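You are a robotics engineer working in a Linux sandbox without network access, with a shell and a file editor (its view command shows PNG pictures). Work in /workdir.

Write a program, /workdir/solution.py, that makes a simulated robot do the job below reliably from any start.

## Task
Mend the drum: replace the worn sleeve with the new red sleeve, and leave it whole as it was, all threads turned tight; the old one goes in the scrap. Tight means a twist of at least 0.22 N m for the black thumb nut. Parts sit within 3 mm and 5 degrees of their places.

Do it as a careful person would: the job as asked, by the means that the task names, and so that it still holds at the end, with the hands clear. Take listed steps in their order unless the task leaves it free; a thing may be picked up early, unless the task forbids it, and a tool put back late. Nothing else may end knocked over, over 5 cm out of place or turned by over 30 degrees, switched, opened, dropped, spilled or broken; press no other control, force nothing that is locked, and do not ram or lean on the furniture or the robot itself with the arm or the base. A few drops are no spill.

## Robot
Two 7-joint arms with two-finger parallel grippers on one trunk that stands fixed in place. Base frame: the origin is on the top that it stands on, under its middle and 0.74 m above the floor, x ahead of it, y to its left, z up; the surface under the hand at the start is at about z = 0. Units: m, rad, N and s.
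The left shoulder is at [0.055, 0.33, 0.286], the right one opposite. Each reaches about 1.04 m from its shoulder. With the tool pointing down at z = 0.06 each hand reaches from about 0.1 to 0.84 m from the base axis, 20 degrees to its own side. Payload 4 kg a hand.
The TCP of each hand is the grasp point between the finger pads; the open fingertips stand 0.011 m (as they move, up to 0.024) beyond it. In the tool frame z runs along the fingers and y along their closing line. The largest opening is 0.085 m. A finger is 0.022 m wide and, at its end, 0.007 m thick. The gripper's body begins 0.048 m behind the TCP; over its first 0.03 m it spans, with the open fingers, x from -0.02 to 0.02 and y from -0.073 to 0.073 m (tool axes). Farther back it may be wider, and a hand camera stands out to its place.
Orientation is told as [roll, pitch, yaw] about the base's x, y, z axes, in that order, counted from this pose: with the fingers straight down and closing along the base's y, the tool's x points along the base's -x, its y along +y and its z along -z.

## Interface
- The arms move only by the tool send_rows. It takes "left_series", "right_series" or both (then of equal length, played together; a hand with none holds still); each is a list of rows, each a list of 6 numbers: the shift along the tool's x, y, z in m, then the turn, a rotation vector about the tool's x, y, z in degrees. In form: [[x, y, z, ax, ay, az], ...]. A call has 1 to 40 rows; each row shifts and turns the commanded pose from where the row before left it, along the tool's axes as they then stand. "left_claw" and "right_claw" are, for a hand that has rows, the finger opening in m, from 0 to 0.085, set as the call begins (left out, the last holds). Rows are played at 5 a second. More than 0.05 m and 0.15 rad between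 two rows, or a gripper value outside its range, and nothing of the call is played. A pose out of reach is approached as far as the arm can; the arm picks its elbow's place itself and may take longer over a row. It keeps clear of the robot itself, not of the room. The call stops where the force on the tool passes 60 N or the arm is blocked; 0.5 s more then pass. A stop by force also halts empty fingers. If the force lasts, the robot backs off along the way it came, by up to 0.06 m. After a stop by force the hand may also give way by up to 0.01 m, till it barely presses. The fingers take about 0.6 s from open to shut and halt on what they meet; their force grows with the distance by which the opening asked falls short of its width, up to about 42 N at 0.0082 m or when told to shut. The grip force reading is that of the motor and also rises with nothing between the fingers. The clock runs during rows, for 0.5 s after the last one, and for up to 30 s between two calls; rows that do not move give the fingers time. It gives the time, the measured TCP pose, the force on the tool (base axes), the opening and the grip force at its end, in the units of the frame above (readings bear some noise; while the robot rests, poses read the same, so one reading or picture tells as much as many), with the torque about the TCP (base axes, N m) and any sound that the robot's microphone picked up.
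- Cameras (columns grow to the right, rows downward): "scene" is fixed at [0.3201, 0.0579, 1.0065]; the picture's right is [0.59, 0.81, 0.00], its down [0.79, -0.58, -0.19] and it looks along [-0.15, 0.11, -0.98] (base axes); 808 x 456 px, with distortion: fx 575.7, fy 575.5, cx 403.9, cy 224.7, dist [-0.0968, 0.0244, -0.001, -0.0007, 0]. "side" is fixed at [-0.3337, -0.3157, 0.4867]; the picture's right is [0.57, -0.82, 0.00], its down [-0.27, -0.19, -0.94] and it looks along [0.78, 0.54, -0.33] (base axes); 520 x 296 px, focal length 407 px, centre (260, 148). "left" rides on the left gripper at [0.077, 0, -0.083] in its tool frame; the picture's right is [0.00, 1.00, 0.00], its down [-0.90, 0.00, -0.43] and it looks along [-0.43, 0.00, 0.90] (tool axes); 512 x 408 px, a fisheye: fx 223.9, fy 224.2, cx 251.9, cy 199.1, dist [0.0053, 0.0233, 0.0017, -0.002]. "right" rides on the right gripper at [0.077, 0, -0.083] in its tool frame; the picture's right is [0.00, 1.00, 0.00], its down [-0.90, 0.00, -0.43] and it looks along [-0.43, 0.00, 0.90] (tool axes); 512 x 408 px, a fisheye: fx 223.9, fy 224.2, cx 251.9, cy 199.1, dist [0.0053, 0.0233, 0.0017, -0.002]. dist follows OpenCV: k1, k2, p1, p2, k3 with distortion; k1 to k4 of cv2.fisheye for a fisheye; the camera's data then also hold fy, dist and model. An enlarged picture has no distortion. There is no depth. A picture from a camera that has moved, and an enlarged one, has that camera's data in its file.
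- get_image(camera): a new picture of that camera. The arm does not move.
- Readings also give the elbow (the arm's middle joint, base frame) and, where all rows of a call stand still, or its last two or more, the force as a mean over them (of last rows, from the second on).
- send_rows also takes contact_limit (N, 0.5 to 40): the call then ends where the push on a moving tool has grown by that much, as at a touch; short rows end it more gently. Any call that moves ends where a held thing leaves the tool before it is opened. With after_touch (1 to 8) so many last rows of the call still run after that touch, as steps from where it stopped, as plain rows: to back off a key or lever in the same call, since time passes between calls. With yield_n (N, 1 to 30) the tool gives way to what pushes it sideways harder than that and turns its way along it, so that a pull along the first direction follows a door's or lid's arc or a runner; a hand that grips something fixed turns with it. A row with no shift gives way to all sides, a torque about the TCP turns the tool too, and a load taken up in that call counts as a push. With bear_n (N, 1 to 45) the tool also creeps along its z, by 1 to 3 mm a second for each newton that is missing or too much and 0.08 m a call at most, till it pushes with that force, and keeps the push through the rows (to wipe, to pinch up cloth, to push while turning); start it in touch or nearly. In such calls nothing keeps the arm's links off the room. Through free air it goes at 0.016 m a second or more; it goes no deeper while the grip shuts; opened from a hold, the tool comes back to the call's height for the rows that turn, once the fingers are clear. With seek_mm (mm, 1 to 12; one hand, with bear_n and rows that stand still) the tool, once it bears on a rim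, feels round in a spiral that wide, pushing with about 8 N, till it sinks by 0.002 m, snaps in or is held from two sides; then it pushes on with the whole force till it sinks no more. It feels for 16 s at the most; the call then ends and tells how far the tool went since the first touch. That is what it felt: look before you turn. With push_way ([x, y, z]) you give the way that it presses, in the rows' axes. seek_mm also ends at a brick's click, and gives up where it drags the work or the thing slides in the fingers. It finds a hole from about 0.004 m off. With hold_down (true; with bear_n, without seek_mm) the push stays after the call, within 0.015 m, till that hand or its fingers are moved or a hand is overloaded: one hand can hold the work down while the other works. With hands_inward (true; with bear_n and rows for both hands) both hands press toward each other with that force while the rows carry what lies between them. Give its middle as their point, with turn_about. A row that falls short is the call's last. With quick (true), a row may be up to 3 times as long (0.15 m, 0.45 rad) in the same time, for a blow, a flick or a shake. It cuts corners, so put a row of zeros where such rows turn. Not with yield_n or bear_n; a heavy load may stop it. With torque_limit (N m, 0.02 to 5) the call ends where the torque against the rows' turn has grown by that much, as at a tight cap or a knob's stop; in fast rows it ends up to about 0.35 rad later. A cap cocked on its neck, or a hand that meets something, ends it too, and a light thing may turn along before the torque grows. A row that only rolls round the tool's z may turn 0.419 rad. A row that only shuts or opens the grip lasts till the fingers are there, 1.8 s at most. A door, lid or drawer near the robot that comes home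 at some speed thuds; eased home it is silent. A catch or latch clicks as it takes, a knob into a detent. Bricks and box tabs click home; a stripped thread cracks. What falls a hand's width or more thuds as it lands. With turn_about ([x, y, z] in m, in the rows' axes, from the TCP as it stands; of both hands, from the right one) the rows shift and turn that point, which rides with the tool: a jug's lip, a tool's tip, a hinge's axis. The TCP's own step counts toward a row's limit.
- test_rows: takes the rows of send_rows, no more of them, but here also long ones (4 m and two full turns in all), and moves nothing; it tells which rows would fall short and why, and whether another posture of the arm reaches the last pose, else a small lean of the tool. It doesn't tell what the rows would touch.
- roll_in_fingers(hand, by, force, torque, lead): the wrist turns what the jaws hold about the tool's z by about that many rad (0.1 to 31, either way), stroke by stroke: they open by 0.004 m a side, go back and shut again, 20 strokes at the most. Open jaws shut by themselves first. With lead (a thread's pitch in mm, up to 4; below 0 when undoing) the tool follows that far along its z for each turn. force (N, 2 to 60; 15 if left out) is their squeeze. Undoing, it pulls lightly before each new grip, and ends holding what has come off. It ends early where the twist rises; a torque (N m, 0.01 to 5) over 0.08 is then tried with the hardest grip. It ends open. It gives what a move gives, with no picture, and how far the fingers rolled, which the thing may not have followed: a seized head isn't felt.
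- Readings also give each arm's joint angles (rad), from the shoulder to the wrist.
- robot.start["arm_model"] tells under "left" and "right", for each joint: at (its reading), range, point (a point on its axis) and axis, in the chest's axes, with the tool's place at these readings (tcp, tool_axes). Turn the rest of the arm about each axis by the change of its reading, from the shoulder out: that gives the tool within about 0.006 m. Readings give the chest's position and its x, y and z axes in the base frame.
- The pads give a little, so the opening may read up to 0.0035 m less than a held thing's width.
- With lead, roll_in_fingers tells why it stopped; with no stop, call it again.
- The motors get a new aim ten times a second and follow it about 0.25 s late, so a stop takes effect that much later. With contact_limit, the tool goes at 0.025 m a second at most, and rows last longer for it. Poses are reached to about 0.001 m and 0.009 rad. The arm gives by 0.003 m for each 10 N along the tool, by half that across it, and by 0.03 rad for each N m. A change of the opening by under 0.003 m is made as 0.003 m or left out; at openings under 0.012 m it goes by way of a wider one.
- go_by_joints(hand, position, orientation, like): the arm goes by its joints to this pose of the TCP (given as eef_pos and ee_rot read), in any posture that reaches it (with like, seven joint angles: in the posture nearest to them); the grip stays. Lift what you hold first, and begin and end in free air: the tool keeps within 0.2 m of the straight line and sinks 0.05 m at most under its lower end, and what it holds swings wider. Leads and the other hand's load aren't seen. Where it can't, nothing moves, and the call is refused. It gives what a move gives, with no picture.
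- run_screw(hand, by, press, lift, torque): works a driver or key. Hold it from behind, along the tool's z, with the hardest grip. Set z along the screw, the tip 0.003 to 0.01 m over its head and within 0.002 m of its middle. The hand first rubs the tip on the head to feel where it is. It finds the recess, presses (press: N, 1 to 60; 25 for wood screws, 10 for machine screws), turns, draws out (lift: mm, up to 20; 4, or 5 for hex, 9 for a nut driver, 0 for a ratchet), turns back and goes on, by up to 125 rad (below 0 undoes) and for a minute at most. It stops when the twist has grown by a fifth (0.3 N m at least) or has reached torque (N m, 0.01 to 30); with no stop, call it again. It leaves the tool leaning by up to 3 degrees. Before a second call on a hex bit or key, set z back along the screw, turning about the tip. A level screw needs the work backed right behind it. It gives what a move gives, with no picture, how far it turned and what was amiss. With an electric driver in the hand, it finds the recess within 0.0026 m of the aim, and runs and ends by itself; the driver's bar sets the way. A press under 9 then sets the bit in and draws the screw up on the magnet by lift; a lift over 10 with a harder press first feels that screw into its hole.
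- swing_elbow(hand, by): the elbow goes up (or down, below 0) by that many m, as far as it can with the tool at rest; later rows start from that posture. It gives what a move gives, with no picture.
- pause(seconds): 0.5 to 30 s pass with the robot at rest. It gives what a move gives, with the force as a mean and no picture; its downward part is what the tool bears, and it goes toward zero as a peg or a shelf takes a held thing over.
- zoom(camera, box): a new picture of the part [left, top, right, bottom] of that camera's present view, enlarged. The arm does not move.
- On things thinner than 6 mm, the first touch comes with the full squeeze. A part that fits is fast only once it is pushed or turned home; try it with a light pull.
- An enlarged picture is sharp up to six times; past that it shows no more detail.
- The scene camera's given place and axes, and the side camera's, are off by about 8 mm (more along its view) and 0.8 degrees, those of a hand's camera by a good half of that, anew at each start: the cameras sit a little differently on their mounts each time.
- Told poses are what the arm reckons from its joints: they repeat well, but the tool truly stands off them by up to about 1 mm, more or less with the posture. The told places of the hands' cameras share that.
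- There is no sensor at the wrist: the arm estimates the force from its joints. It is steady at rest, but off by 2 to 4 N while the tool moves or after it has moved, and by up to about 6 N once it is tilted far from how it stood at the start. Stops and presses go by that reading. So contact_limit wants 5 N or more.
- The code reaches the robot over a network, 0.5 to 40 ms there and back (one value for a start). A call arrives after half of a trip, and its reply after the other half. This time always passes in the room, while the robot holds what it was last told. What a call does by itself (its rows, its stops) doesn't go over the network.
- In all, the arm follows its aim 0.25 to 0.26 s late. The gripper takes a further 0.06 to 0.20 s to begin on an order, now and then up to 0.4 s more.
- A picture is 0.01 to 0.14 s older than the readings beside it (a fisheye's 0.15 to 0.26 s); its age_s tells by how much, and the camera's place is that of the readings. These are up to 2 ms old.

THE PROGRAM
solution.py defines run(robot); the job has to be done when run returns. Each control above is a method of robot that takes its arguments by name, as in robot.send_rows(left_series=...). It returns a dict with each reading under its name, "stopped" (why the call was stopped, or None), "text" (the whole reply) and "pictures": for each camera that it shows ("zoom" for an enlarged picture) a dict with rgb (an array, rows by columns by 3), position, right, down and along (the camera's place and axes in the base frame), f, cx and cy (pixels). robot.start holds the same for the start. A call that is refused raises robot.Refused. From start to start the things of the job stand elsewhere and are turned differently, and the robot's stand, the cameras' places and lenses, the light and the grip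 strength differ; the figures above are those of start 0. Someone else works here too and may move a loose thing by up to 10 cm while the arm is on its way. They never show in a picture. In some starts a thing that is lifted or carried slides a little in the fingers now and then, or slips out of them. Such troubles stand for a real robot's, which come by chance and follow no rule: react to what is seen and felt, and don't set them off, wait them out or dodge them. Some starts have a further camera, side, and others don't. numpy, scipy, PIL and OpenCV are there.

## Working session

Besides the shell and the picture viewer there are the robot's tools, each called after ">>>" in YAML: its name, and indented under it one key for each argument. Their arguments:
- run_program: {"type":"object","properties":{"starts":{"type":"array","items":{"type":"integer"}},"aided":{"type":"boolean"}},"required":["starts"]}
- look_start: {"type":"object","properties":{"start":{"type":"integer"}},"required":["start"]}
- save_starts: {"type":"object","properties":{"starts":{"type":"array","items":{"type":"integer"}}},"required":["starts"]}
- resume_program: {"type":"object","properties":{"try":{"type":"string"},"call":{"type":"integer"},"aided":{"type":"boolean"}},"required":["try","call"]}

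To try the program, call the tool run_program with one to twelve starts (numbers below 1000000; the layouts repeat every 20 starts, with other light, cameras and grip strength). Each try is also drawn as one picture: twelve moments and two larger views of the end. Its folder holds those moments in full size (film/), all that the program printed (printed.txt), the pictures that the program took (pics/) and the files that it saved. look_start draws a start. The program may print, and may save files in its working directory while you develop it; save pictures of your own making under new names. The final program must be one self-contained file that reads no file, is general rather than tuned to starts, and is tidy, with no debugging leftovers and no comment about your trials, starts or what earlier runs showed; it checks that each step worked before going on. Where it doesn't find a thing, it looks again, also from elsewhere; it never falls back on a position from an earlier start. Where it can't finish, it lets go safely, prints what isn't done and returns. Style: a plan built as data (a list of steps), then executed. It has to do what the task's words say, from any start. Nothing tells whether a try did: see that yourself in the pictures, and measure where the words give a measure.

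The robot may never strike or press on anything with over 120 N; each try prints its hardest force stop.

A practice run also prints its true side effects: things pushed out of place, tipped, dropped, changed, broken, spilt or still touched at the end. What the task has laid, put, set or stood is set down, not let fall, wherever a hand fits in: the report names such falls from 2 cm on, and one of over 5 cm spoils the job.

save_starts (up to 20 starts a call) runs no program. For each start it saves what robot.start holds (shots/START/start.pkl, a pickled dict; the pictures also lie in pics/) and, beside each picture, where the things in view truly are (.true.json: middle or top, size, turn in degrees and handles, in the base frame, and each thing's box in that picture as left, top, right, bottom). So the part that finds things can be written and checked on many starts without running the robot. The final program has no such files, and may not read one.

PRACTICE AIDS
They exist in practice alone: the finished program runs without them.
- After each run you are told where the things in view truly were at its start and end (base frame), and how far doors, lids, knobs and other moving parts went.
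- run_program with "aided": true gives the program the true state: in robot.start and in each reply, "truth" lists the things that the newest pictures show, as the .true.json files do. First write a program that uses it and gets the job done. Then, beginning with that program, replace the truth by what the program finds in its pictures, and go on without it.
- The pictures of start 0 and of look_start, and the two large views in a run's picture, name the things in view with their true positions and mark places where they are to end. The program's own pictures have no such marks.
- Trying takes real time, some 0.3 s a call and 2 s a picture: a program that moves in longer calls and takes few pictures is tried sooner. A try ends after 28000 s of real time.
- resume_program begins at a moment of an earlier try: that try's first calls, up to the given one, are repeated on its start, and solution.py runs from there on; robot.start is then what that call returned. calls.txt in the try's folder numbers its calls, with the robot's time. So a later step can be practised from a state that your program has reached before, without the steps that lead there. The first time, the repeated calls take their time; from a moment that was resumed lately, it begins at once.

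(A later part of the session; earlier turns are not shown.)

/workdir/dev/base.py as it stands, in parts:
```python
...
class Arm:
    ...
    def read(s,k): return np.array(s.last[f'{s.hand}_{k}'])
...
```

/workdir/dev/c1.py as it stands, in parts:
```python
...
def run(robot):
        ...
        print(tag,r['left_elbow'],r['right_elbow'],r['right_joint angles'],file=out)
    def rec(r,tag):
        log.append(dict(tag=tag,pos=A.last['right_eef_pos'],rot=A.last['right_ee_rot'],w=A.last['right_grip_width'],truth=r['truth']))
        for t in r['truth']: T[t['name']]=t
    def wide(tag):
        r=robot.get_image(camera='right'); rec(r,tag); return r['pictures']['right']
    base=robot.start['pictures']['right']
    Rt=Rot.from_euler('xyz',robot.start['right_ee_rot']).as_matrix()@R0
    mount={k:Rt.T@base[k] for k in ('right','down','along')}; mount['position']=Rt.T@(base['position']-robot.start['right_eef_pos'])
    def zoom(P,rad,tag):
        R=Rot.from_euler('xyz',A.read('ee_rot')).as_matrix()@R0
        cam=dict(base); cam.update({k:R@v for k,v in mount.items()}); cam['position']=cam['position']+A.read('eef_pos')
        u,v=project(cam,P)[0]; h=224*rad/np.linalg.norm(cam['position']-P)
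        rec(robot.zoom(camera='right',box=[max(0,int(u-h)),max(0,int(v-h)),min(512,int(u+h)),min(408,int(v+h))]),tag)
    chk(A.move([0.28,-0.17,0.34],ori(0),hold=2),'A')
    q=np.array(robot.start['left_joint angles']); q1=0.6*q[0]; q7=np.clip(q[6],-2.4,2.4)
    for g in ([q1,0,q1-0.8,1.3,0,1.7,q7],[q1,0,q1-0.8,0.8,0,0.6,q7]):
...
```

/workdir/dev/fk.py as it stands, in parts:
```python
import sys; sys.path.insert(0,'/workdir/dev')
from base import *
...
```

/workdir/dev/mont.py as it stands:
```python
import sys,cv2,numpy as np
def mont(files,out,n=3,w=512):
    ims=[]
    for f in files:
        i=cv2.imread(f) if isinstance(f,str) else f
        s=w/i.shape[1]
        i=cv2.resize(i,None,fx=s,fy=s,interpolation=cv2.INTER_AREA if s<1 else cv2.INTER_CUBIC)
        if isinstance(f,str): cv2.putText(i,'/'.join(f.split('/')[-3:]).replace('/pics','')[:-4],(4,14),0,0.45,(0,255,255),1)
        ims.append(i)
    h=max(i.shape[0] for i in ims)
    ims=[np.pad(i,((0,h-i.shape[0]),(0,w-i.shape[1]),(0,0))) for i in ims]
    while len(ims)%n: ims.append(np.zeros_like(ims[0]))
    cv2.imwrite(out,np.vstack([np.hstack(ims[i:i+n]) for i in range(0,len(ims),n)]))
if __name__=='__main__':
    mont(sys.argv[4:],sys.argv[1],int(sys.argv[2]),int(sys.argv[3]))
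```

>>> run_program:
  starts: [22,23,25,28,31,33,35,37,39,40,47,54]
  aided: true

```text
start 22: the program ran to its end; ended at 44 s after 32 calls; force stops 0; side effects: none; picture: runs/010_start22/film.png
truly, at the start (base frame, m): red sleeve middle [0.261, -0.033, 0.038], turned 10.0 degrees; clamp washer middle [0.275, 0.11, 0.107], turned -90.0 degrees; black thumb nut middle [0.275, 0.11, 0.125], turned -90.0 degrees; worn sleeve middle [0.275, 0.11, 0.062], turned -90.0 degrees; scrap top [0.194, 0.262, 0.004], turned -81.0 degrees; leaflet middle [0.469, 0.046, 0.133], turned -93.0 degrees; wide green sleeve middle [0.315, -0.11, 0.038], turned 90.0 degrees; scrap tray middle [0.194, 0.262, 0.015], turned -81.0 degrees; red cone ring middle [0.315, -0.27, 0.012], turned -90.0 degrees; domed knob middle [0.245, -0.27, 0.016], turned 90.0 degrees
truly, at the end (base frame, m): red sleeve middle [0.261, -0.033, 0.038], turned 10.0 degrees; clamp washer middle [0.275, 0.11, 0.107], turned -90.0 degrees; black thumb nut middle [0.275, 0.11, 0.125], turned -90.0 degrees; worn sleeve middle [0.275, 0.11, 0.062], turned -90.0 degrees; scrap top [0.194, 0.262, 0.004], turned -81.0 degrees; wide green sleeve middle [0.315, -0.11, 0.038], turned 90.0 degrees; leaflet middle [0.469, 0.046, 0.133], turned -93.0 degrees; domed knob middle [0.245, -0.27, 0.016], turned 90.0 degrees; red cone ring middle [0.315, -0.27, 0.012], turned -90.0 degrees; scrap tray middle [0.194, 0.262, 0.015], turned -81.0 degrees; brown foot ring middle [0.245, -0.34, 0.011], turned -90.0 degrees; label barrel middle [0.315, -0.34, 0.015], turned -90.0 degrees

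start 23: the program ran to its end; ended at 43 s after 32 calls; force stops 0; side effects: none; picture: runs/010_start23/film.png
truly, at the start (base frame, m): red sleeve middle [0.389, -0.017, 0.038], turned -15.0 degrees; clamp washer middle [0.375, 0.11, 0.107], turned -90.0 degrees; black thumb nut middle [0.375, 0.11, 0.125], turned -90.0 degrees; worn sleeve middle [0.375, 0.11, 0.062], turned -90.0 degrees; scrap top [0.303, 0.306, 0.004], turned -53.0 degrees; wide green sleeve middle [0.415, -0.11, 0.038], turned 90.0 degrees; leaflet middle [0.599, 0.048, 0.133], turned -89.0 degrees; red cone ring middle [0.415, -0.27, 0.012], turned -90.0 degrees; domed knob middle [0.345, -0.27, 0.016], turned 90.0 degrees; label barrel middle [0.415, -0.34, 0.015], turned -90.0 degrees; scrap tray middle [0.303, 0.306, 0.015], turned -53.0 degrees; brown foot ring middle [0.345, -0.34, 0.011], turned -90.0 degrees
truly, at the end (base frame, m): red sleeve middle [0.389, -0.017, 0.038], turned -15.0 degrees; clamp washer middle [0.375, 0.11, 0.107], turned -90.0 degrees; black thumb nut middle [0.375, 0.11, 0.125], turned -90.0 degrees; worn sleeve middle [0.375, 0.11, 0.062], turned -90.0 degrees; scrap top [0.303, 0.306, 0.004], turned -53.0 degrees; wide green sleeve middle [0.415, -0.11, 0.038], turned 90.0 degrees; leaflet middle [0.599, 0.048, 0.133], turned -89.0 degrees; red cone ring middle [0.415, -0.27, 0.012], turned -90.0 degrees; domed knob middle [0.345, -0.27, 0.016], turned 90.0 degrees; label barrel middle [0.415, -0.34, 0.015], turned -90.0 degrees; brown foot ring middle [0.345, -0.34, 0.011], turned -90.0 degrees; scrap tray middle [0.303, 0.306, 0.015], turned -53.0 degrees

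start 25: the program ran to its end; ended at 44 s after 32 calls; force stops 0; side effects: none; picture: runs/010_start25/film.png
truly, at the start (base frame, m): red sleeve middle [0.324, -0.038, 0.038], turned 106.0 degrees; clamp washer middle [0.375, 0.16, 0.107], turned -90.0 degrees; black thumb nut middle [0.375, 0.16, 0.125], turned -90.0 degrees; worn sleeve middle [0.375, 0.16, 0.062], turned -90.0 degrees; scrap top [0.382, 0.339, 0.004], turned -71.0 degrees; wide green sleeve middle [0.415, -0.06, 0.038], turned 90.0 degrees; leaflet middle [0.572, 0.075, 0.133], turned -90.0 degrees; scrap tray middle [0.382, 0.339, 0.015], turned -71.0 degrees; domed knob middle [0.345, -0.22, 0.016], turned 90.0 degrees; red cone ring middle [0.415, -0.22, 0.012], turned -90.0 degrees
truly, at the end (base frame, m): red sleeve middle [0.324, -0.038, 0.038], turned 106.0 degrees; clamp washer middle [0.375, 0.16, 0.107], turned -90.0 degrees; black thumb nut middle [0.375, 0.16, 0.125], turned -90.0 degrees; worn sleeve middle [0.375, 0.16, 0.062], turned -90.0 degrees; scrap top [0.382, 0.339, 0.004], turned -71.0 degrees; wide green sleeve middle [0.415, -0.06, 0.038], turned 90.0 degrees; domed knob middle [0.345, -0.22, 0.016], turned 90.0 degrees; red cone ring middle [0.415, -0.22, 0.012], turned -90.0 degrees; leaflet middle [0.572, 0.075, 0.133], turned -90.0 degrees; brown foot ring middle [0.345, -0.29, 0.011], turned -90.0 degrees; label barrel middle [0.415, -0.29, 0.015], turned -90.0 degrees; scrap tray middle [0.382, 0.339, 0.015], turned -71.0 degrees

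start 28: the program ran to its end; ended at 43 s after 32 calls; force stops 0; side effects: none; picture: runs/010_start28/film.png
truly, at the start (base frame, m): red sleeve middle [0.245, 0.163, 0.038], turned 160.0 degrees; clamp washer middle [0.325, 0.11, 0.107], turned -90.0 degrees; black thumb nut middle [0.325, 0.11, 0.125], turned -90.0 degrees; worn sleeve middle [0.325, 0.11, 0.062], turned -90.0 degrees; scrap top [0.383, 0.285, 0.004], turned -78.0 degrees; leaflet middle [0.575, 0.096, 0.133], turned -89.0 degrees; wide green sleeve middle [0.365, -0.11, 0.038], turned 90.0 degrees; scrap tray middle [0.383, 0.285, 0.015], turned -78.0 degrees; red cone ring middle [0.365, -0.27, 0.012], turned -90.0 degrees; domed knob middle [0.295, -0.27, 0.016], turned 90.0 degrees
truly, at the end (base frame, m): red sleeve middle [0.245, 0.163, 0.038], turned 160.0 degrees; clamp washer middle [0.325, 0.11, 0.107], turned -90.0 degrees; black thumb nut middle [0.325, 0.11, 0.125], turned -90.0 degrees; worn sleeve middle [0.325, 0.11, 0.062], turned -90.0 degrees; scrap top [0.383, 0.285, 0.004], turned -78.0 degrees; scrap tray middle [0.383, 0.285, 0.015], turned -78.0 degrees; wide green sleeve middle [0.365, -0.11, 0.038], turned 90.0 degrees; leaflet middle [0.575, 0.096, 0.133], turned -89.0 degrees

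start 31: the program ran to its end; ended at 42 s after 32 calls; force stops 0; side effects: none; picture: runs/010_start31/film.png
truly, at the start (base frame, m): red sleeve middle [0.222, -0.141, 0.038], turned 99.0 degrees; clamp washer middle [0.202, -0.046, 0.107], turned -135.0 degrees; black thumb nut middle [0.202, -0.046, 0.125], turned -135.0 degrees; worn sleeve middle [0.202, -0.046, 0.062], turned -135.0 degrees; scrap top [0.257, 0.12, 0.004], turned -103.0 degrees; leaflet middle [0.362, -0.216, 0.133], turned -134.0 degrees; scrap tray middle [0.257, 0.12, 0.015], turned -103.0 degrees
truly, at the end (base frame, m): red sleeve middle [0.222, -0.141, 0.038], turned 99.0 degrees; clamp washer middle [0.202, -0.046, 0.107], turned -135.0 degrees; black thumb nut middle [0.202, -0.046, 0.125], turned -135.0 degrees; worn sleeve middle [0.202, -0.046, 0.062], turned -135.0 degrees; scrap top [0.257, 0.12, 0.004], turned -103.0 degrees; leaflet middle [0.362, -0.216, 0.133], turned -134.0 degrees; wide green sleeve middle [0.074, -0.23, 0.038], turned 45.0 degrees; scrap tray middle [0.257, 0.12, 0.015], turned -103.0 degrees; red cone ring middle [-0.039, -0.343, 0.012], turned -135.0 degrees; domed knob middle [-0.088, -0.293, 0.016], turned 45.0 degrees

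start 33: the program ran to its end; ended at 42 s after 32 calls; force stops 0; side effects: none; picture: runs/010_start33/film.png
truly, at the start (base frame, m): red sleeve middle [0.054, -0.112, 0.038], turned -42.0 degrees; clamp washer middle [0.202, -0.046, 0.107], turned -135.0 degrees; black thumb nut middle [0.202, -0.046, 0.125], turned -135.0 degrees; worn sleeve middle [0.202, -0.046, 0.062], turned -135.0 degrees; scrap top [0.251, 0.153, 0.004], turned -160.0 degrees; leaflet middle [0.36, -0.134, 0.133], turned -143.0 degrees; scrap tray middle [0.251, 0.153, 0.015], turned -160.0 degrees; wide green sleeve middle [0.074, -0.23, 0.038], turned 45.0 degrees
truly, at the end (base frame, m): red sleeve middle [0.054, -0.112, 0.038], turned -42.0 degrees; clamp washer middle [0.202, -0.046, 0.107], turned -135.0 degrees; black thumb nut middle [0.202, -0.046, 0.125], turned -135.0 degrees; worn sleeve middle [0.202, -0.046, 0.062], turned -135.0 degrees; scrap top [0.251, 0.153, 0.004], turned -160.0 degrees; wide green sleeve middle [0.074, -0.23, 0.038], turned 45.0 degrees; domed knob middle [-0.088, -0.293, 0.016], turned 45.0 degrees; red cone ring middle [-0.039, -0.343, 0.012], turned -135.0 degrees; leaflet middle [0.36, -0.134, 0.133], turned -143.0 degrees; brown foot ring middle [-0.138, -0.343, 0.011], turned -135.0 degrees; label barrel middle [-0.088, -0.392, 0.015], turned -135.0 degrees; scrap tray middle [0.251, 0.153, 0.015], turned -160.0 degrees

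start 35: the program ran to its end; ended at 45 s after 32 calls; force stops 0; side effects: none; picture: runs/010_start35/film.png
truly, at the start (base frame, m): red sleeve middle [0.092, -0.077, 0.038], turned 151.0 degrees; clamp washer middle [0.275, 0.11, 0.107], turned -90.0 degrees; black thumb nut middle [0.275, 0.11, 0.125], turned -90.0 degrees; worn sleeve middle [0.275, 0.11, 0.062], turned -90.0 degrees; scrap top [0.232, 0.307, 0.004], turned -107.0 degrees; leaflet middle [0.455, 0.178, 0.133], turned -88.0 degrees; scrap tray middle [0.232, 0.307, 0.015], turned -107.0 degrees; wide green sleeve middle [0.315, -0.11, 0.038], turned 90.0 degrees
truly, at the end (base frame, m): red sleeve middle [0.092, -0.077, 0.038], turned 151.0 degrees; clamp washer middle [0.275, 0.11, 0.107], turned -90.0 degrees; black thumb nut middle [0.275, 0.11, 0.125], turned -90.0 degrees; worn sleeve middle [0.275, 0.11, 0.062], turned -90.0 degrees; scrap top [0.232, 0.307, 0.004], turned -107.0 degrees; wide green sleeve middle [0.315, -0.11, 0.038], turned 90.0 degrees; domed knob middle [0.245, -0.27, 0.016], turned 90.0 degrees; red cone ring middle [0.315, -0.27, 0.012], turned -90.0 degrees; brown foot ring middle [0.245, -0.34, 0.011], turned -90.0 degrees; label barrel middle [0.315, -0.34, 0.015], turned -90.0 degrees

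start 37: the program ran to its end; ended at 41 s after 32 calls; force stops 0; side effects: none; picture: runs/010_start37/film.png
truly, at the start (base frame, m): red sleeve middle [0.09, -0.064, 0.038], turned -152.0 degrees; clamp washer middle [0.202, -0.046, 0.107], turned -135.0 degrees; black thumb nut middle [0.202, -0.046, 0.125], turned -135.0 degrees; worn sleeve middle [0.202, -0.046, 0.062], turned -135.0 degrees; scrap top [0.332, 0.115, 0.004], turned -126.0 degrees; leaflet middle [0.351, -0.199, 0.133], turned -132.0 degrees; scrap tray middle [0.332, 0.115, 0.015], turned -126.0 degrees; wide green sleeve middle [0.074, -0.23, 0.038], turned 45.0 degrees
truly, at the end (base frame, m): red sleeve middle [0.09, -0.064, 0.038], turned -152.0 degrees; clamp washer middle [0.202, -0.046, 0.107], turned -135.0 degrees; black thumb nut middle [0.202, -0.046, 0.125], turned -135.0 degrees; worn sleeve middle [0.202, -0.046, 0.062], turned -135.0 degrees; scrap top [0.332, 0.115, 0.004], turned -126.0 degrees; wide green sleeve middle [0.074, -0.23, 0.038], turned 45.0 degrees; leaflet middle [0.351, -0.199, 0.133], turned -132.0 degrees; domed knob middle [-0.088, -0.293, 0.016], turned 45.0 degrees; scrap tray middle [0.332, 0.115, 0.015], turned -126.0 degrees; red cone ring middle [-0.039, -0.343, 0.012], turned -135.0 degrees; brown foot ring middle [-0.138, -0.343, 0.011], turned -135.0 degrees; label barrel middle [-0.088, -0.392, 0.015], turned -135.0 degrees

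start 39: the program ran to its end; ended at 43 s after 32 calls; force stops 0; side effects: none; picture: runs/010_start39/film.png
truly, at the start (base frame, m): red sleeve middle [0.404, 0.238, 0.038], turned -14.0 degrees; clamp washer middle [0.375, 0.11, 0.107], turned -90.0 degrees; black thumb nut middle [0.375, 0.11, 0.125], turned -90.0 degrees; worn sleeve middle [0.375, 0.11, 0.062], turned -90.0 degrees; scrap top [0.282, 0.299, 0.004], turned -79.0 degrees; leaflet middle [0.576, 0.028, 0.133], turned -89.0 degrees; wide green sleeve middle [0.415, -0.11, 0.038], turned 90.0 degrees; scrap tray middle [0.282, 0.299, 0.015], turned -79.0 degrees
truly, at the end (base frame, m): red sleeve middle [0.404, 0.238, 0.038], turned -14.0 degrees; clamp washer middle [0.375, 0.11, 0.107], turned -90.0 degrees; black thumb nut middle [0.375, 0.11, 0.125], turned -90.0 degrees; worn sleeve middle [0.375, 0.11, 0.062], turned -90.0 degrees; scrap top [0.282, 0.299, 0.004], turned -79.0 degrees; scrap tray middle [0.282, 0.299, 0.015], turned -79.0 degrees; leaflet middle [0.576, 0.028, 0.133], turned -89.0 degrees; wide green sleeve middle [0.415, -0.11, 0.038], turned 90.0 degrees

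start 40: the program ran to its end; ended at 44 s after 32 calls; force stops 0; side effects: none; picture: runs/010_start40/film.png
truly, at the start (base frame, m): red sleeve middle [0.267, -0.014, 0.038], turned -16.0 degrees; clamp washer middle [0.325, 0.16, 0.107], turned -90.0 degrees; black thumb nut middle [0.325, 0.16, 0.125], turned -90.0 degrees; worn sleeve middle [0.325, 0.16, 0.062], turned -90.0 degrees; scrap top [0.276, 0.341, 0.004], turned -98.0 degrees; leaflet middle [0.558, 0.075, 0.133], turned -94.0 degrees; wide green sleeve middle [0.365, -0.06, 0.038], turned 90.0 degrees; scrap tray middle [0.276, 0.341, 0.015], turned -98.0 degrees; red cone ring middle [0.365, -0.22, 0.012], turned -90.0 degrees; domed knob middle [0.295, -0.22, 0.016], turned 90.0 degrees
truly, at the end (base frame, m): red sleeve middle [0.267, -0.014, 0.038], turned -16.0 degrees; clamp washer middle [0.325, 0.16, 0.107], turned -90.0 degrees; black thumb nut middle [0.325, 0.16, 0.125], turned -90.0 degrees; worn sleeve middle [0.325, 0.16, 0.062], turned -90.0 degrees; scrap top [0.276, 0.341, 0.004], turned -98.0 degrees; wide green sleeve middle [0.365, -0.06, 0.038], turned 90.0 degrees; domed knob middle [0.295, -0.22, 0.016], turned 90.0 degrees; red cone ring middle [0.365, -0.22, 0.012], turned -90.0 degrees; leaflet middle [0.558, 0.075, 0.133], turned -94.0 degrees; brown foot ring middle [0.295, -0.29, 0.011], turned -90.0 degrees; label barrel middle [0.365, -0.29, 0.015], turned -90.0 degrees; scrap tray middle [0.276, 0.341, 0.015], turned -98.0 degrees

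start 47: the program ran to its end; ended at 43 s after 32 calls; force stops 0; side effects: none; picture: runs/010_start47/film.png
truly, at the start (base frame, m): red sleeve middle [0.36, 0.003, 0.038], turned -40.0 degrees; clamp washer middle [0.325, 0.11, 0.107], turned -90.0 degrees; black thumb nut middle [0.325, 0.11, 0.125], turned -90.0 degrees; worn sleeve middle [0.325, 0.11, 0.062], turned -90.0 degrees; scrap top [0.253, 0.247, 0.004], turned -89.0 degrees; leaflet middle [0.556, 0.037, 0.133], turned -93.0 degrees; wide green sleeve middle [0.365, -0.11, 0.038], turned 90.0 degrees; scrap tray middle [0.253, 0.247, 0.015], turned -89.0 degrees; red cone ring middle [0.365, -0.27, 0.012], turned -90.0 degrees; domed knob middle [0.295, -0.27, 0.016], turned 90.0 degrees
truly, at the end (base frame, m): red sleeve middle [0.36, 0.003, 0.038], turned -40.0 degrees; clamp washer middle [0.325, 0.11, 0.107], turned -90.0 degrees; black thumb nut middle [0.325, 0.11, 0.125], turned -90.0 degrees; worn sleeve middle [0.325, 0.11, 0.062], turned -90.0 degrees; scrap top [0.253, 0.247, 0.004], turned -89.0 degrees; wide green sleeve middle [0.365, -0.11, 0.038], turned 90.0 degrees; leaflet middle [0.556, 0.037, 0.133], turned -93.0 degrees; red cone ring middle [0.365, -0.27, 0.012], turned -90.0 degrees; scrap tray middle [0.253, 0.247, 0.015], turned -89.0 degrees; domed knob middle [0.295, -0.27, 0.016], turned 90.0 degrees; label barrel middle [0.365, -0.34, 0.015], turned -90.0 degrees; brown foot ring middle [0.295, -0.34, 0.011], turned -90.0 degrees

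start 54: the program ran to its end; ended at 42 s after 32 calls; force stops 0; side effects: none; picture: runs/010_start54/film.png
truly, at the start (base frame, m): red sleeve middle [0.174, -0.159, 0.038], turned -133.0 degrees; clamp washer middle [0.202, -0.046, 0.107], turned -135.0 degrees; black thumb nut middle [0.202, -0.046, 0.125], turned -135.0 degrees; worn sleeve middle [0.202, -0.046, 0.062], turned -135.0 degrees; scrap top [0.232, 0.12, 0.004], turned -119.0 degrees; leaflet middle [0.42, -0.14, 0.133], turned -132.0 degrees; scrap tray middle [0.232, 0.12, 0.015], turned -119.0 degrees; wide green sleeve middle [0.074, -0.23, 0.038], turned 45.0 degrees
truly, at the end (base frame, m): red sleeve middle [0.174, -0.159, 0.038], turned -133.0 degrees; clamp washer middle [0.202, -0.046, 0.107], turned -135.0 degrees; black thumb nut middle [0.202, -0.046, 0.125], turned -135.0 degrees; worn sleeve middle [0.202, -0.046, 0.062], turned -135.0 degrees; scrap top [0.232, 0.12, 0.004], turned -119.0 degrees; wide green sleeve middle [0.074, -0.23, 0.038], turned 45.0 degrees; leaflet middle [0.42, -0.14, 0.133], turned -132.0 degrees; red cone ring middle [-0.039, -0.343, 0.012], turned -135.0 degrees; scrap tray middle [0.232, 0.12, 0.015], turned -119.0 degrees; domed knob middle [-0.088, -0.293, 0.016], turned 45.0 degrees; label barrel middle [-0.088, -0.392, 0.015], turned -135.0 degrees; brown foot ring middle [-0.138, -0.343, 0.011], turned -135.0 degrees
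```

```bash
mkdir -p /workdir/src; cd /workdir; cat > src/10_head.py <<'EOF'
"""Change the sleeve of a sanding drum with the right arm and its hand camera."""
from dataclasses import dataclass, field

import cv2
import numpy as np
from scipy import ndimage, optimize
from scipy.spatial.transform import Rotation

MM = 0.001
X, Y, Z = np.eye(3)
TOOL_DOWN = np.diag([-1.0, 1.0, -1.0])


class Trouble(Exception):
    """A step did not work out; it may be tried again."""


def unit(v):
    return v / np.linalg.norm(v)


def turn(vector):
    return Rotation.from_rotvec(vector).as_matrix()


def angle_between(a, b):
    return float(np.arctan2(np.linalg.norm(np.cross(a, b)), a @ b))


def at_height(point, z):
    return np.array([point[0], point[1], z])


def flat_distance(a, b):
    return float(np.hypot(a[0] - b[0], a[1] - b[1]))


def heading(angle):
    return np.array([np.cos(angle), np.sin(angle), 0.0])


def offsets(*spans):
    """All sums of steps along the given (direction, reach, step) spans."""
    result = np.zeros((1, 3))
    for direction, reach, step in spans:
        count = int(round(reach / step))
        line = np.outer(np.arange(-count, count + 1) * step, direction)
        result = (result[:, None] + line).reshape(-1, 3)
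    return result
EOF
cat > src/20_shapes.py <<'EOF'


# ---------------------------------------------------------------- the parts

@dataclass(frozen=True)
class Pose:
    """Where a round part is: its middle, and the way from its foot to its top."""
    middle: np.ndarray
    axis: np.ndarray

    @property
    def tilt(self):
        return angle_between(self.axis, Z)


class Shape:
    """A round part, as a stack of tubes (bore radius, radius, foot, top; in mm)."""

    def __init__(self, tubes, rims):
        self.length = max(tube[3] for tube in tubes) * MM
        self.radius = max(tube[1] for tube in tubes) * MM
        self.tubes = np.array(tubes) * MM - [0, 0, self.length / 2, self.length / 2]
        self.rims = [(r * MM, z * MM - self.length / 2, weight) for r, z, weight in rims]

    def standing(self, place, foot=0.0):
        return Pose(at_height(place, foot + self.length / 2), Z)

    def depth(self, axis):
        """How far the part reaches below its middle."""
        side = np.sqrt(max(0.0, 1 - axis[2] ** 2))
        return max(r * side - z * axis[2] for _, r, *ends in self.tubes for z in ends)

    def outline(self, pose, eye, spacing):
        """Points, tangents and weights of the edges that can be seen from eye."""
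        u = unit(np.cross(pose.axis, eye - pose.middle) + 1e-9 * X)
        frame = np.array([u, np.cross(pose.axis, u), pose.axis])
        eye = frame @ (eye - pose.middle)
        pieces = []
        for r, z, weight in self.rims:
            count = max(12, int(2 * np.pi * r / spacing))
            a = np.linspace(0, 2 * np.pi, count, endpoint=False)
            pieces.append(np.c_[r * np.cos(a), r * np.sin(a), 0 * a + z,
                                -np.sin(a), np.cos(a), 0 * a, 0 * a + weight * 2 * np.pi * r / count])
        for _, r, foot, top in self.tubes:
            if abs(eye[1]) > 1.05 * r and top - foot > 4 * MM:
                count = max(3, int((top - foot) / spacing))
                z = foot + (np.arange(count) + 0.5) * (top - foot) / count
                y = r * r / eye[1]
                for x in np.sqrt(r * r - y * y) * np.array([-1, 1]):
                    pieces.append(np.c_[np.tile([x, y], (count, 1)), z,
                                        np.tile([0, 0, 1, (top - foot) / count], (count, 1))])
        edges = np.vstack(pieces)
        edges = edges[~self.hides(edges[:, :3], eye)]
        return edges[:, :3] @ frame + pose.middle, edges[:, 3:6] @ frame, edges[:, 6]

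    def hides(self, points, eye, skin=0.3 * MM):
        """Which points (in the part's own axes) the part itself hides from eye."""
        ray = eye - points
        ray[np.abs(ray[:, 2]) < 1e-9, 2] = 1e-9
        nearest = -np.sum(points[:, :2] * ray[:, :2], 1) / (np.sum(ray[:, :2] ** 2, 1) + 1e-12)
        hidden = np.zeros(len(points), bool)
        for bore, r, foot, top in self.tubes:
            ends = (np.array([[foot + 0.1 * skin], [top - 0.1 * skin]]) - points[:, 2]) / ray[:, 2]
            enter, leave = np.clip(np.sort(ends, 0), 0, 1)
            radii = [np.linalg.norm(points[:, :2] + t[:, None] * ray[:, :2], axis=1)
                     for t in (enter, leave, np.clip(nearest, enter, leave))]
            hidden |= (leave > enter) & (radii[2] < r - skin) & (np.maximum(*radii[:2]) > bore + skin)
        return hidden


NUT = Shape([(4, 10, 0, 9), (4, 16.8, 9, 23)],
            [(4, 23, 4), (16.6, 23, 1), (16.6, 9, 1), (10, 0, 1), (4, 0, 3)])
WASHER = Shape([(6.8, 21.4, 0, 11.3), (6.8, 18.7, 11.3, 14)],
               [(6.8, 14, 2), (18.7, 14, 1), (21.4, 11.3, 1), (21.4, 0, 1), (6.8, 0, 1)])
SLEEVE = Shape([(19.6, 21.4, 0, 75)],
               [(19.6, 75, 1), (21.4, 75, 1), (19.6, 0, 1), (21.4, 0, 1)])

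SLEEVE_SEAT, WASHER_SEAT, NUT_SEAT = 24 * MM, 100 * MM, 114 * MM
EOF
cat > src/30_view.py <<'EOF'


# ---------------------------------------------------------------- pictures

def fingertip(opening):
    """How far the fingertips stand beyond the TCP at this opening."""
    return float(np.interp(opening, [0, 0.02, 0.035, 0.045, 0.06, 0.075, 0.085],
                           [0.024, 0.024, 0.0232, 0.0222, 0.0195, 0.015, 0.011]))


def gripper_blocks(opening):
    """Corners of the convex pieces of the gripper, in tool axes."""
    half, tip = opening / 2, fingertip(opening)
    blocks = [[(0.022, y, z) for y in (-0.04, 0.04) for z in (-0.047, -0.075)] + [(0.04, 0, -0.09)]]
    for side in (-1, 1):
        pad = [(0.0115, half + y, z) for y in (-0.0003, 0.009) for z in (tip + 0.001, tip - 0.039)]
        link = [(0.02, half + 0.001, tip - 0.036), (0.02, half + 0.03, tip - 0.036), (0.02, 0.004, -0.058),
                (0.02, 0.07, -0.07), (0.009, half + 0.012, tip - 0.005)]
        blocks += [[(x, side * y, z) for x, y, z in block] for block in (pad, link)]
    return [np.array(block + [(-x, y, z) for x, y, z in block]) for block in blocks]


class Camera:
    """The geometry of a picture; mount is the camera's error of place and turn."""

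    def __init__(self, data, mount):
        self.data = data
        self.remount(mount)

    def remount(self, mount):
        told = np.array([self.data[key] for key in ("right", "down", "along")], float).T
        self.axes = told @ turn(mount[3:])
        self.eye = self.data["position"] + told @ mount[:3]

    def project(self, points):
        local = (points - self.eye) @ self.axes
        if self.data.get("model") == "fisheye":
            r = np.hypot(local[..., 0], local[..., 1]) + 1e-12
            theta = np.arctan2(r, local[..., 2])
            scale = theta * np.polyval([*self.data["dist"][3::-1], 1], theta ** 2) / r
        else:
            scale = 1 / np.maximum(local[..., 2], 1e-3)
        focus = [self.data["f"], self.data.get("fy", self.data["f"])]
        return local[..., :2] * scale[..., None] * focus + [self.data["cx"], self.data["cy"]]

    def pixels_per_metre(self, point):
        step = unit(np.cross(point - self.eye, self.axes[:, 1])) * MM
        return float(np.linalg.norm(self.project(point + step) - self.project(point)) / MM)


def sample(image, pixels):
    """Values of an image at any array of pixel places; zero outside it."""
    flat = pixels.reshape(-1, 2).astype(np.float32) - 0.5
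    padded = np.pad(flat, ((0, -len(flat) % 256), (0, 0))).reshape(-1, 256, 2)
    values = cv2.remap(image, padded, None, cv2.INTER_LINEAR)
    return values.reshape((-1,) + image.shape[2:])[:len(flat)].reshape(pixels.shape[:-1] + image.shape[2:])


class View(Camera):
    """A picture of the hand camera, with the gripper masked out."""

    def __init__(self, picture, mount, tcp, tool, opening):
        super().__init__(picture, mount)
        self.tcp, self.tool = tcp, tool
        self.light = np.log(np.asarray(picture["rgb"], np.float32) + 10)
        self.tensors = {}
        free = np.zeros(self.light.shape[:2], np.uint8)
        free[2:-2, 2:-2] = 1
        if picture.get("model") == "fisheye":
            rows, columns = np.indices(free.shape)
            free[np.hypot(columns - picture["cx"], rows - picture["cy"]) > 1.1 * picture["f"]] = 0
        for block in gripper_blocks(opening):
            corners = np.clip(self.project(block @ tool.T + tcp), -20000, 20000)
            cv2.fillConvexPoly(free, cv2.convexHull(np.round(corners).astype(np.int32)), 0)
        self.free = free.astype(np.float32)

    def sees(self, points):
        return sample(self.free, self.project(points)) > 0.99

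    def colours(self, points):
        return sample(self.light, self.project(points))

    def edge(self, pixels, normals, blur):
        """How well the picture's edges at these pixels agree with the normals."""
        blur = round(1.4 ** round(np.log(max(blur, 0.7)) / np.log(1.4)), 2)
        if blur not in self.tensors:
            smooth = cv2.GaussianBlur(self.light, (0, 0), blur)
            gain = np.hypot(blur, 1.0) / 8
            gx, gy = cv2.Sobel(smooth, -1, 1, 0) * gain, cv2.Sobel(smooth, -1, 0, 1) * gain
            self.tensors[blur] = np.dstack([(gx * gx).mean(2), (gx * gy).mean(2), (gy * gy).mean(2)]) \
                * self.free[..., None]
        xx, xy, yy = np.moveaxis(sample(self.tensors[blur], pixels), -1, 0)
        nx, ny = normals[..., 0], normals[..., 1]
        across = np.maximum(xx * nx * nx + 2 * xy * nx * ny + yy * ny * ny, 0)
        return np.maximum(np.sqrt(across) - 0.8 * np.sqrt(np.maximum(xx + yy - across, 0)), 0)

    def outline(self, shape, pose, spacing):
        """The part's edges in this picture: points, normals in the picture, weights."""
        points, tangents, weights = shape.outline(pose, self.eye, spacing)
        along = self.project(points + 1e-4 * tangents) - self.project(points)
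        length = np.linalg.norm(along, axis=1) + 1e-9
        weights = weights * np.minimum(1, length / 1e-4 / self.pixels_per_metre(pose.middle))
        return points, np.c_[-along[:, 1], along[:, 0]] / length[:, None], weights
EOF
cat > src/40_fit.py <<'EOF'


# ---------------------------------------------------------------- fitting parts to pictures

FAINT_EDGE = 0.025


@dataclass
class Fit:
    pose: Pose
    quality: float
    evidence: float


def slack(shift, tilt, axes=np.eye(3)):
    """The stiffness that holds a fit near its guess: leeway in m and in rad, along the given axes."""
    stiffness = np.zeros((6, 6))
    stiffness[:3, :3] = axes @ np.diag(1 / np.square(shift)) @ axes.T
    stiffness[3:, 3:] = axes @ np.diag(1 / np.square(tilt)) @ axes.T
    return stiffness


RESTING = slack([0.02, 0.02, 0.0003], [0.003, 0.003, 0.3])
LOOSE = slack([0.02, 0.02, 0.005], [0.2, 0.2, 0.3])


def rate(shape, views, pose):
    """The share of the part's outline that the pictures show, and how much outline that is."""
    found = total = 0.0
    for view in views:
        points, normals, weights = view.outline(shape, pose, 1.5 * MM)
        weights = weights * view.sees(points)
        scale = view.pixels_per_metre(pose.middle)
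        steps = np.linspace(-1, 1, 3)[:, None, None] * max(0.5, 0.25 * MM * scale)
        strength = view.edge(view.project(points) + steps * normals, normals, 0.2 * MM * scale).max(0)
        found += weights @ (strength / (strength + FAINT_EDGE))
        total += weights.sum()
    return Fit(pose, found / (total + 1e-9), (found - 0.25 * total) / len(views))


def align(shape, views, guess, stiffness, reach=2.5 * MM):
    """Pull the part's outline onto the nearest edges of the pictures."""
    pose, moved = guess, np.zeros(6)
    for window in np.r_[np.geomspace(reach, 0.7 * MM, 6), [0.6 * MM] * 3]:
        rows, gaps, trust = [], [], []
        for view in views:
            points, normals, weights = view.outline(shape, pose, 1.0 * MM)
            scale, pixels = view.pixels_per_metre(pose.middle), view.project(points)
            steps = np.linspace(-1, 1, 25) * max(window * scale, 1.5)
            strength = view.edge(pixels + steps[:, None, None] * normals, normals, 0.2 * window * scale)
            peaks = (strength[1:-1] >= strength[:-2]) & (strength[1:-1] > strength[2:])
            merit = peaks * (strength / (strength + 2 * FAINT_EDGE))[1:-1]
            best = np.argmax(merit * np.exp(-(steps[1:-1, None] / steps[-1]) ** 2), 0)
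            index = np.arange(len(points))
            before, peak, after = (strength[best + k, index] for k in range(3))
            between = np.clip(0.5 * (after - before) / (2 * peak - before - after + 1e-9), -0.5, 0.5)
            gaps.append((steps[best + 1] + between * (steps[1] - steps[0])) / scale)
            slope = np.stack([np.sum((view.project(points + 1e-4 * d) - pixels) * normals, 1)
                              for d in (X, Y, Z)], 1) / (1e-4 * scale)
            rows.append(np.c_[slope, np.cross(points - pose.middle, slope)])
            trust.append(weights * merit[best, index] * view.sees(points) / (10 * MM) / (0.15 * MM) ** 2)
        rows, gaps, trust = np.vstack(rows), np.concatenate(gaps), np.concatenate(trust)
        step = np.zeros(6)
        for _ in range(4):
            weights = trust / (1 + ((gaps - rows @ step) / (0.5 * window)) ** 2)
            step = np.linalg.solve((rows.T * weights) @ rows + stiffness,
                                   rows.T @ (weights * gaps) - stiffness @ moved)
        moved += step
        pose = Pose(pose.middle + step[:3], turn(step[3:]) @ pose.axis)
    return rate(shape, views, pose)


def sweep(shape, views, guess, shifts, grain):
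    """How well the outline matches at each of many shifts of the guess."""
    scores = np.zeros(len(shifts))
    for view in views:
        points, normals, weights = view.outline(shape, guess, 3.5 * MM)
        pixels = view.project(points + shifts[:, None])
        strength = view.edge(pixels, normals, 0.45 * grain * view.pixels_per_metre(guess.middle))
        scores += (strength / (strength + 2 * FAINT_EDGE) - 0.25 * sample(view.free, pixels)) @ weights
    return scores


def search(shape, views, guesses, shifts, grain, stiffness, keep=5):
    """The fits that grow from the most promising shifts of the guesses, the best first."""
    seeds = []
    for guess in guesses:
        scores = sweep(shape, views, guess, shifts, grain)
        for _ in range(3):
            best = int(np.argmax(scores))
            seeds.append((scores[best], Pose(guess.middle + shifts[best], guess.axis)))
            scores[np.linalg.norm(shifts - shifts[best], axis=1) < 2.5 * grain] = -np.inf
    seeds.sort(key=lambda seed: -seed[0])
    fits = [align(shape, views, pose, stiffness, 1.2 * grain) for _, pose in seeds[:keep]]
    return sorted(fits, key=lambda fit: -fit.evidence)


def calibrate(views, tops, mount):
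    """The camera's mount error and the nut's top, from where each picture showed that top."""
    pixels = [view.project(top) for view, top in zip(views, tops)]
    cameras = [Camera(view.data, mount) for view in views]
    start = np.mean(tops, 0)

    def errors(state):
        parts = [state[:3] / (6 * MM), state[3:6] / 0.01, [(state[8] - NUT_SEAT - NUT.length) / (1 * MM)]]
        for camera, pixel in zip(cameras, pixels):
            camera.remount(state[:6])
            parts.append((camera.project(state[6:]) - pixel) / camera.pixels_per_metre(start) / (0.15 * MM))
        return np.concatenate(parts)

    result = optimize.least_squares(errors, np.r_[mount, start], x_scale=MM, loss="soft_l1", f_scale=2)
    return result.x[:6], result.x[6:], float(np.abs(result.fun[7:]).max() * 0.15 * MM)
EOF
cat > dev/lib.py <<'EOF'
import glob, json, os, sys, time
for _f in sorted(glob.glob('/workdir/src/*.py')): exec(compile(open(_f).read(),_f,'exec'))
sys.path.insert(0,'/workdir/dev')
from mont import mont
def load_pic(f):
    d=json.load(open(f[:-4]+'.json'))
    d={k:(np.array(v) if isinstance(v,list) else v) for k,v in d.items()}
    d['rgb']=cv2.imread(f)[...,::-1].copy(); return d
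def load_run(run):
    log=json.load(open(run+'/log.json'))
    files=[f for f in sorted(glob.glob(run+'/pics/*.png'),key=lambda f:int(os.path.basename(f).split('_')[0])) if not os.path.basename(f).startswith('000_')]
    assert len(files)>=len(log),(len(files),len(log))
    for e,f in zip(log,files[-len(log):]):
        e['file']=f; e['T']={t['name']:t for t in e.get('truth') or []}
    return log
def view_of(e,mount=None):
    mount=np.array(e.get('mount',np.zeros(6))) if mount is None else mount
    return View(load_pic(e['file']),mount,np.array(e['pos']),Rotation.from_euler('xyz',e['rot']).as_matrix()@TOOL_DOWN,e['w'])
def draw(view,items=(),text='',gain=1.0):
    im=np.clip(255*(view.data['rgb'][...,::-1]/255.0)**(1/gain),0,255).astype(np.uint8).copy()
    cs,_=cv2.findContours(view.free.astype(np.uint8),cv2.RETR_LIST,cv2.CHAIN_APPROX_NONE); cv2.drawContours(im,cs,-1,(255,0,255),1)
    for (shape,pose),c in zip(items,[(0,255,0),(0,255,255),(255,255,0)]*9):
        p,_,_=shape.outline(pose,view.eye,0.002)
        for u in view.project(p)-0.5: cv2.circle(im,tuple(np.round(np.clip(u,-999,9999)*16).astype(int)),18,c,-1,cv2.LINE_AA,4)
    cv2.putText(im,text,(5,22),0,0.7,(0,255,255),2)
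    return im
np.set_printoptions(precision=2,suppress=True,linewidth=170)
EOF
cat > dev/t_cal.py <<'EOF'
exec(open('/workdir/dev/lib.py').read())
import pickle
ims=[]; res={}
for run in sorted(glob.glob('/workdir/runs/010_*')+glob.glob('/workdir/runs/009_*')):
    log=load_run(run); E=[e for e in log if e['tag']=='cal']
    d=np.array(E[0]['T']['black thumb nut']['centre']); mount=np.zeros(6); views=[]; tops=[]; place=d; t0=time.time(); q=[]
    for e in E:
        v=view_of(e,mount)
        f=search(NUT,[v],[NUT.standing(place,NUT_SEAT)],offsets((X,0.015,0.0015),(Y,0.015,0.0015)),0.0015,slack([.02,.02,.01],[.005,.005,.3]))[0]
        views.append(v); tops.append(f.pose.middle+f.pose.axis*NUT.length/2); q.append(f.quality)
        if run[-2:] in('25','37'): ims.append(draw(v,[(NUT,f.pose)],f'{f.quality:.2f}',1.5))
    mount,top,err=calibrate(views,tops,mount)
    zs=[]
    for v in views:
        v.remount(mount); zs.append(align(NUT,[v],Pose(top-Z*NUT.length/2,Z),slack([.02,.02,.01],[.005,.005,.3]),0.001).pose.middle[2]+NUT.length/2)
    print(run[-7:],mount[:3]*1e3,mount[3:]*1e3,(top-at_height(d,0.137))*1e3,'err %.2f'%(err*1e3),np.array(q),(np.array(zs)-top[2])*1e3,'%.1f'%(time.time()-t0))
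    res[run]=(mount,top)
pickle.dump(res,open('/workdir/dev/mounts.pkl','wb'))
mont(ims[:7]+ims[-7:-6],'/tmp/a.png',4,350)
EOF
python3 dev/t_cal.py
```

```text
start17 [ 0.94 -0.35  4.16] [ 3.81 -4.42  3.73] [-0.26 -0.52  0.07] err 0.27 [0.75 0.82 0.82 0.77 0.85 0.83 0.79] [1.33 1.1  0.5  0.69 0.8  0.84 1.35] 1.5
_start5 [2.39 1.39 6.62] [ 6.33 -8.18  3.78] [-0.02 -1.35  0.14] err 0.30 [0.72 0.85 0.75 0.81 0.85 0.81 0.73] [1.97 0.44 0.84 0.05 0.8  0.86 2.79] 1.3
start22 [-0.58  2.91 -4.69] [  4.24 -11.25   4.48] [ 0.08 -1.17 -0.25] err 0.29 [0.73 0.85 0.76 0.81 0.85 0.88 0.8 ] [1.61 0.74 0.86 0.86 0.85 0.71 1.65] 1.4
start23 [-5.11  5.37 -1.11] [ 7.24 -3.51 -7.97] [ 0.73  1.03 -0.12] err 0.19 [0.71 0.84 0.75 0.76 0.85 0.86 0.81] [0.82 0.6  0.29 0.48 0.22 0.27 1.7 ] 1.4
start25 [ 0.95  2.08 -0.81] [-5.6  -9.32  3.15] [ 1.16  0.45 -0.09] err 0.23 [0.7  0.84 0.74 0.79 0.85 0.81 0.73] [1.31 0.75 0.51 0.66 0.19 0.79 2.19] 1.4
start28 [ 3.2  -5.52 -7.34] [4.23 0.41 2.58] [-0.43 -1.29 -0.14] err 0.24 [0.72 0.88 0.76 0.8  0.87 0.86 0.83] [1.6  0.48 0.85 1.09 0.45 0.09 1.47] 1.2
start31 [ 3.   -2.78 -1.2 ] [15.81 -2.05 -4.95] [ 0.25 -0.07 -0.02] err 0.13 [0.66 0.76 0.79 0.74 0.8  0.83 0.82] [1.06 1.16 0.78 0.9  1.08 0.95 1.36] 1.4
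start33 [ 0.69  2.93 -4.32] [-4.13 -4.63  4.22] [ 0.96 -0.01 -0.2 ] err 0.36 [0.77 0.85 0.84 0.8  0.84 0.85 0.82] [1.83 1.34 1.24 1.49 1.22 0.89 1.83] 1.4
start35 [ 2.61  4.07 -0.43] [ 6.64 -4.06 10.18] [ 0.61  0.95 -0.09] err 0.24 [0.75 0.86 0.77 0.81 0.86 0.88 0.78] [ 1.02  0.44  0.63  0.41 -0.    0.38  0.92] 1.3
start37 [-0.55 -3.59  1.63] [ 0.43 -4.2   3.74] [ 0.17 -0.57  0.08] err 0.11 [0.75 0.79 0.83 0.75 0.85 0.83 0.8 ] [1.08 0.53 0.16 0.24 0.3  0.42 1.41] 1.3
start39 [ 2.18 -0.75  2.34] [ 6.48 -3.05 -4.72] [-0.13  0.76  0.06] err 0.22 [0.71 0.86 0.76 0.81 0.89 0.83 0.78] [2.14 1.48 1.41 1.4  0.98 1.29 2.55] 1.2
start40 [ 5.7   3.01 -4.89] [-2.74 -0.77  4.28] [ 0.55 -0.13 -0.2 ] err 0.25 [0.75 0.87 0.8  0.81 0.85 0.85 0.82] [1.54 1.18 0.65 0.74 0.59 0.87 1.92] 1.3
start47 [ 5.8  -1.08  0.74] [ 1.8  -3.16  9.79] [-0.57  0.93  0.02] err 0.27 [0.76 0.85 0.8  0.8  0.87 0.89 0.84] [2.19 1.29 0.79 0.98 0.52 0.68 1.76] 1.3
start54 [1.16 0.52 3.58] [-2.07  2.78  4.41] [-1.86 -1.03  0.06] err 0.20 [0.73 0.8  0.81 0.75 0.82 0.83 0.79] [0.77 0.75 0.43 0.6  0.59 0.74 1.21] 1.3
```

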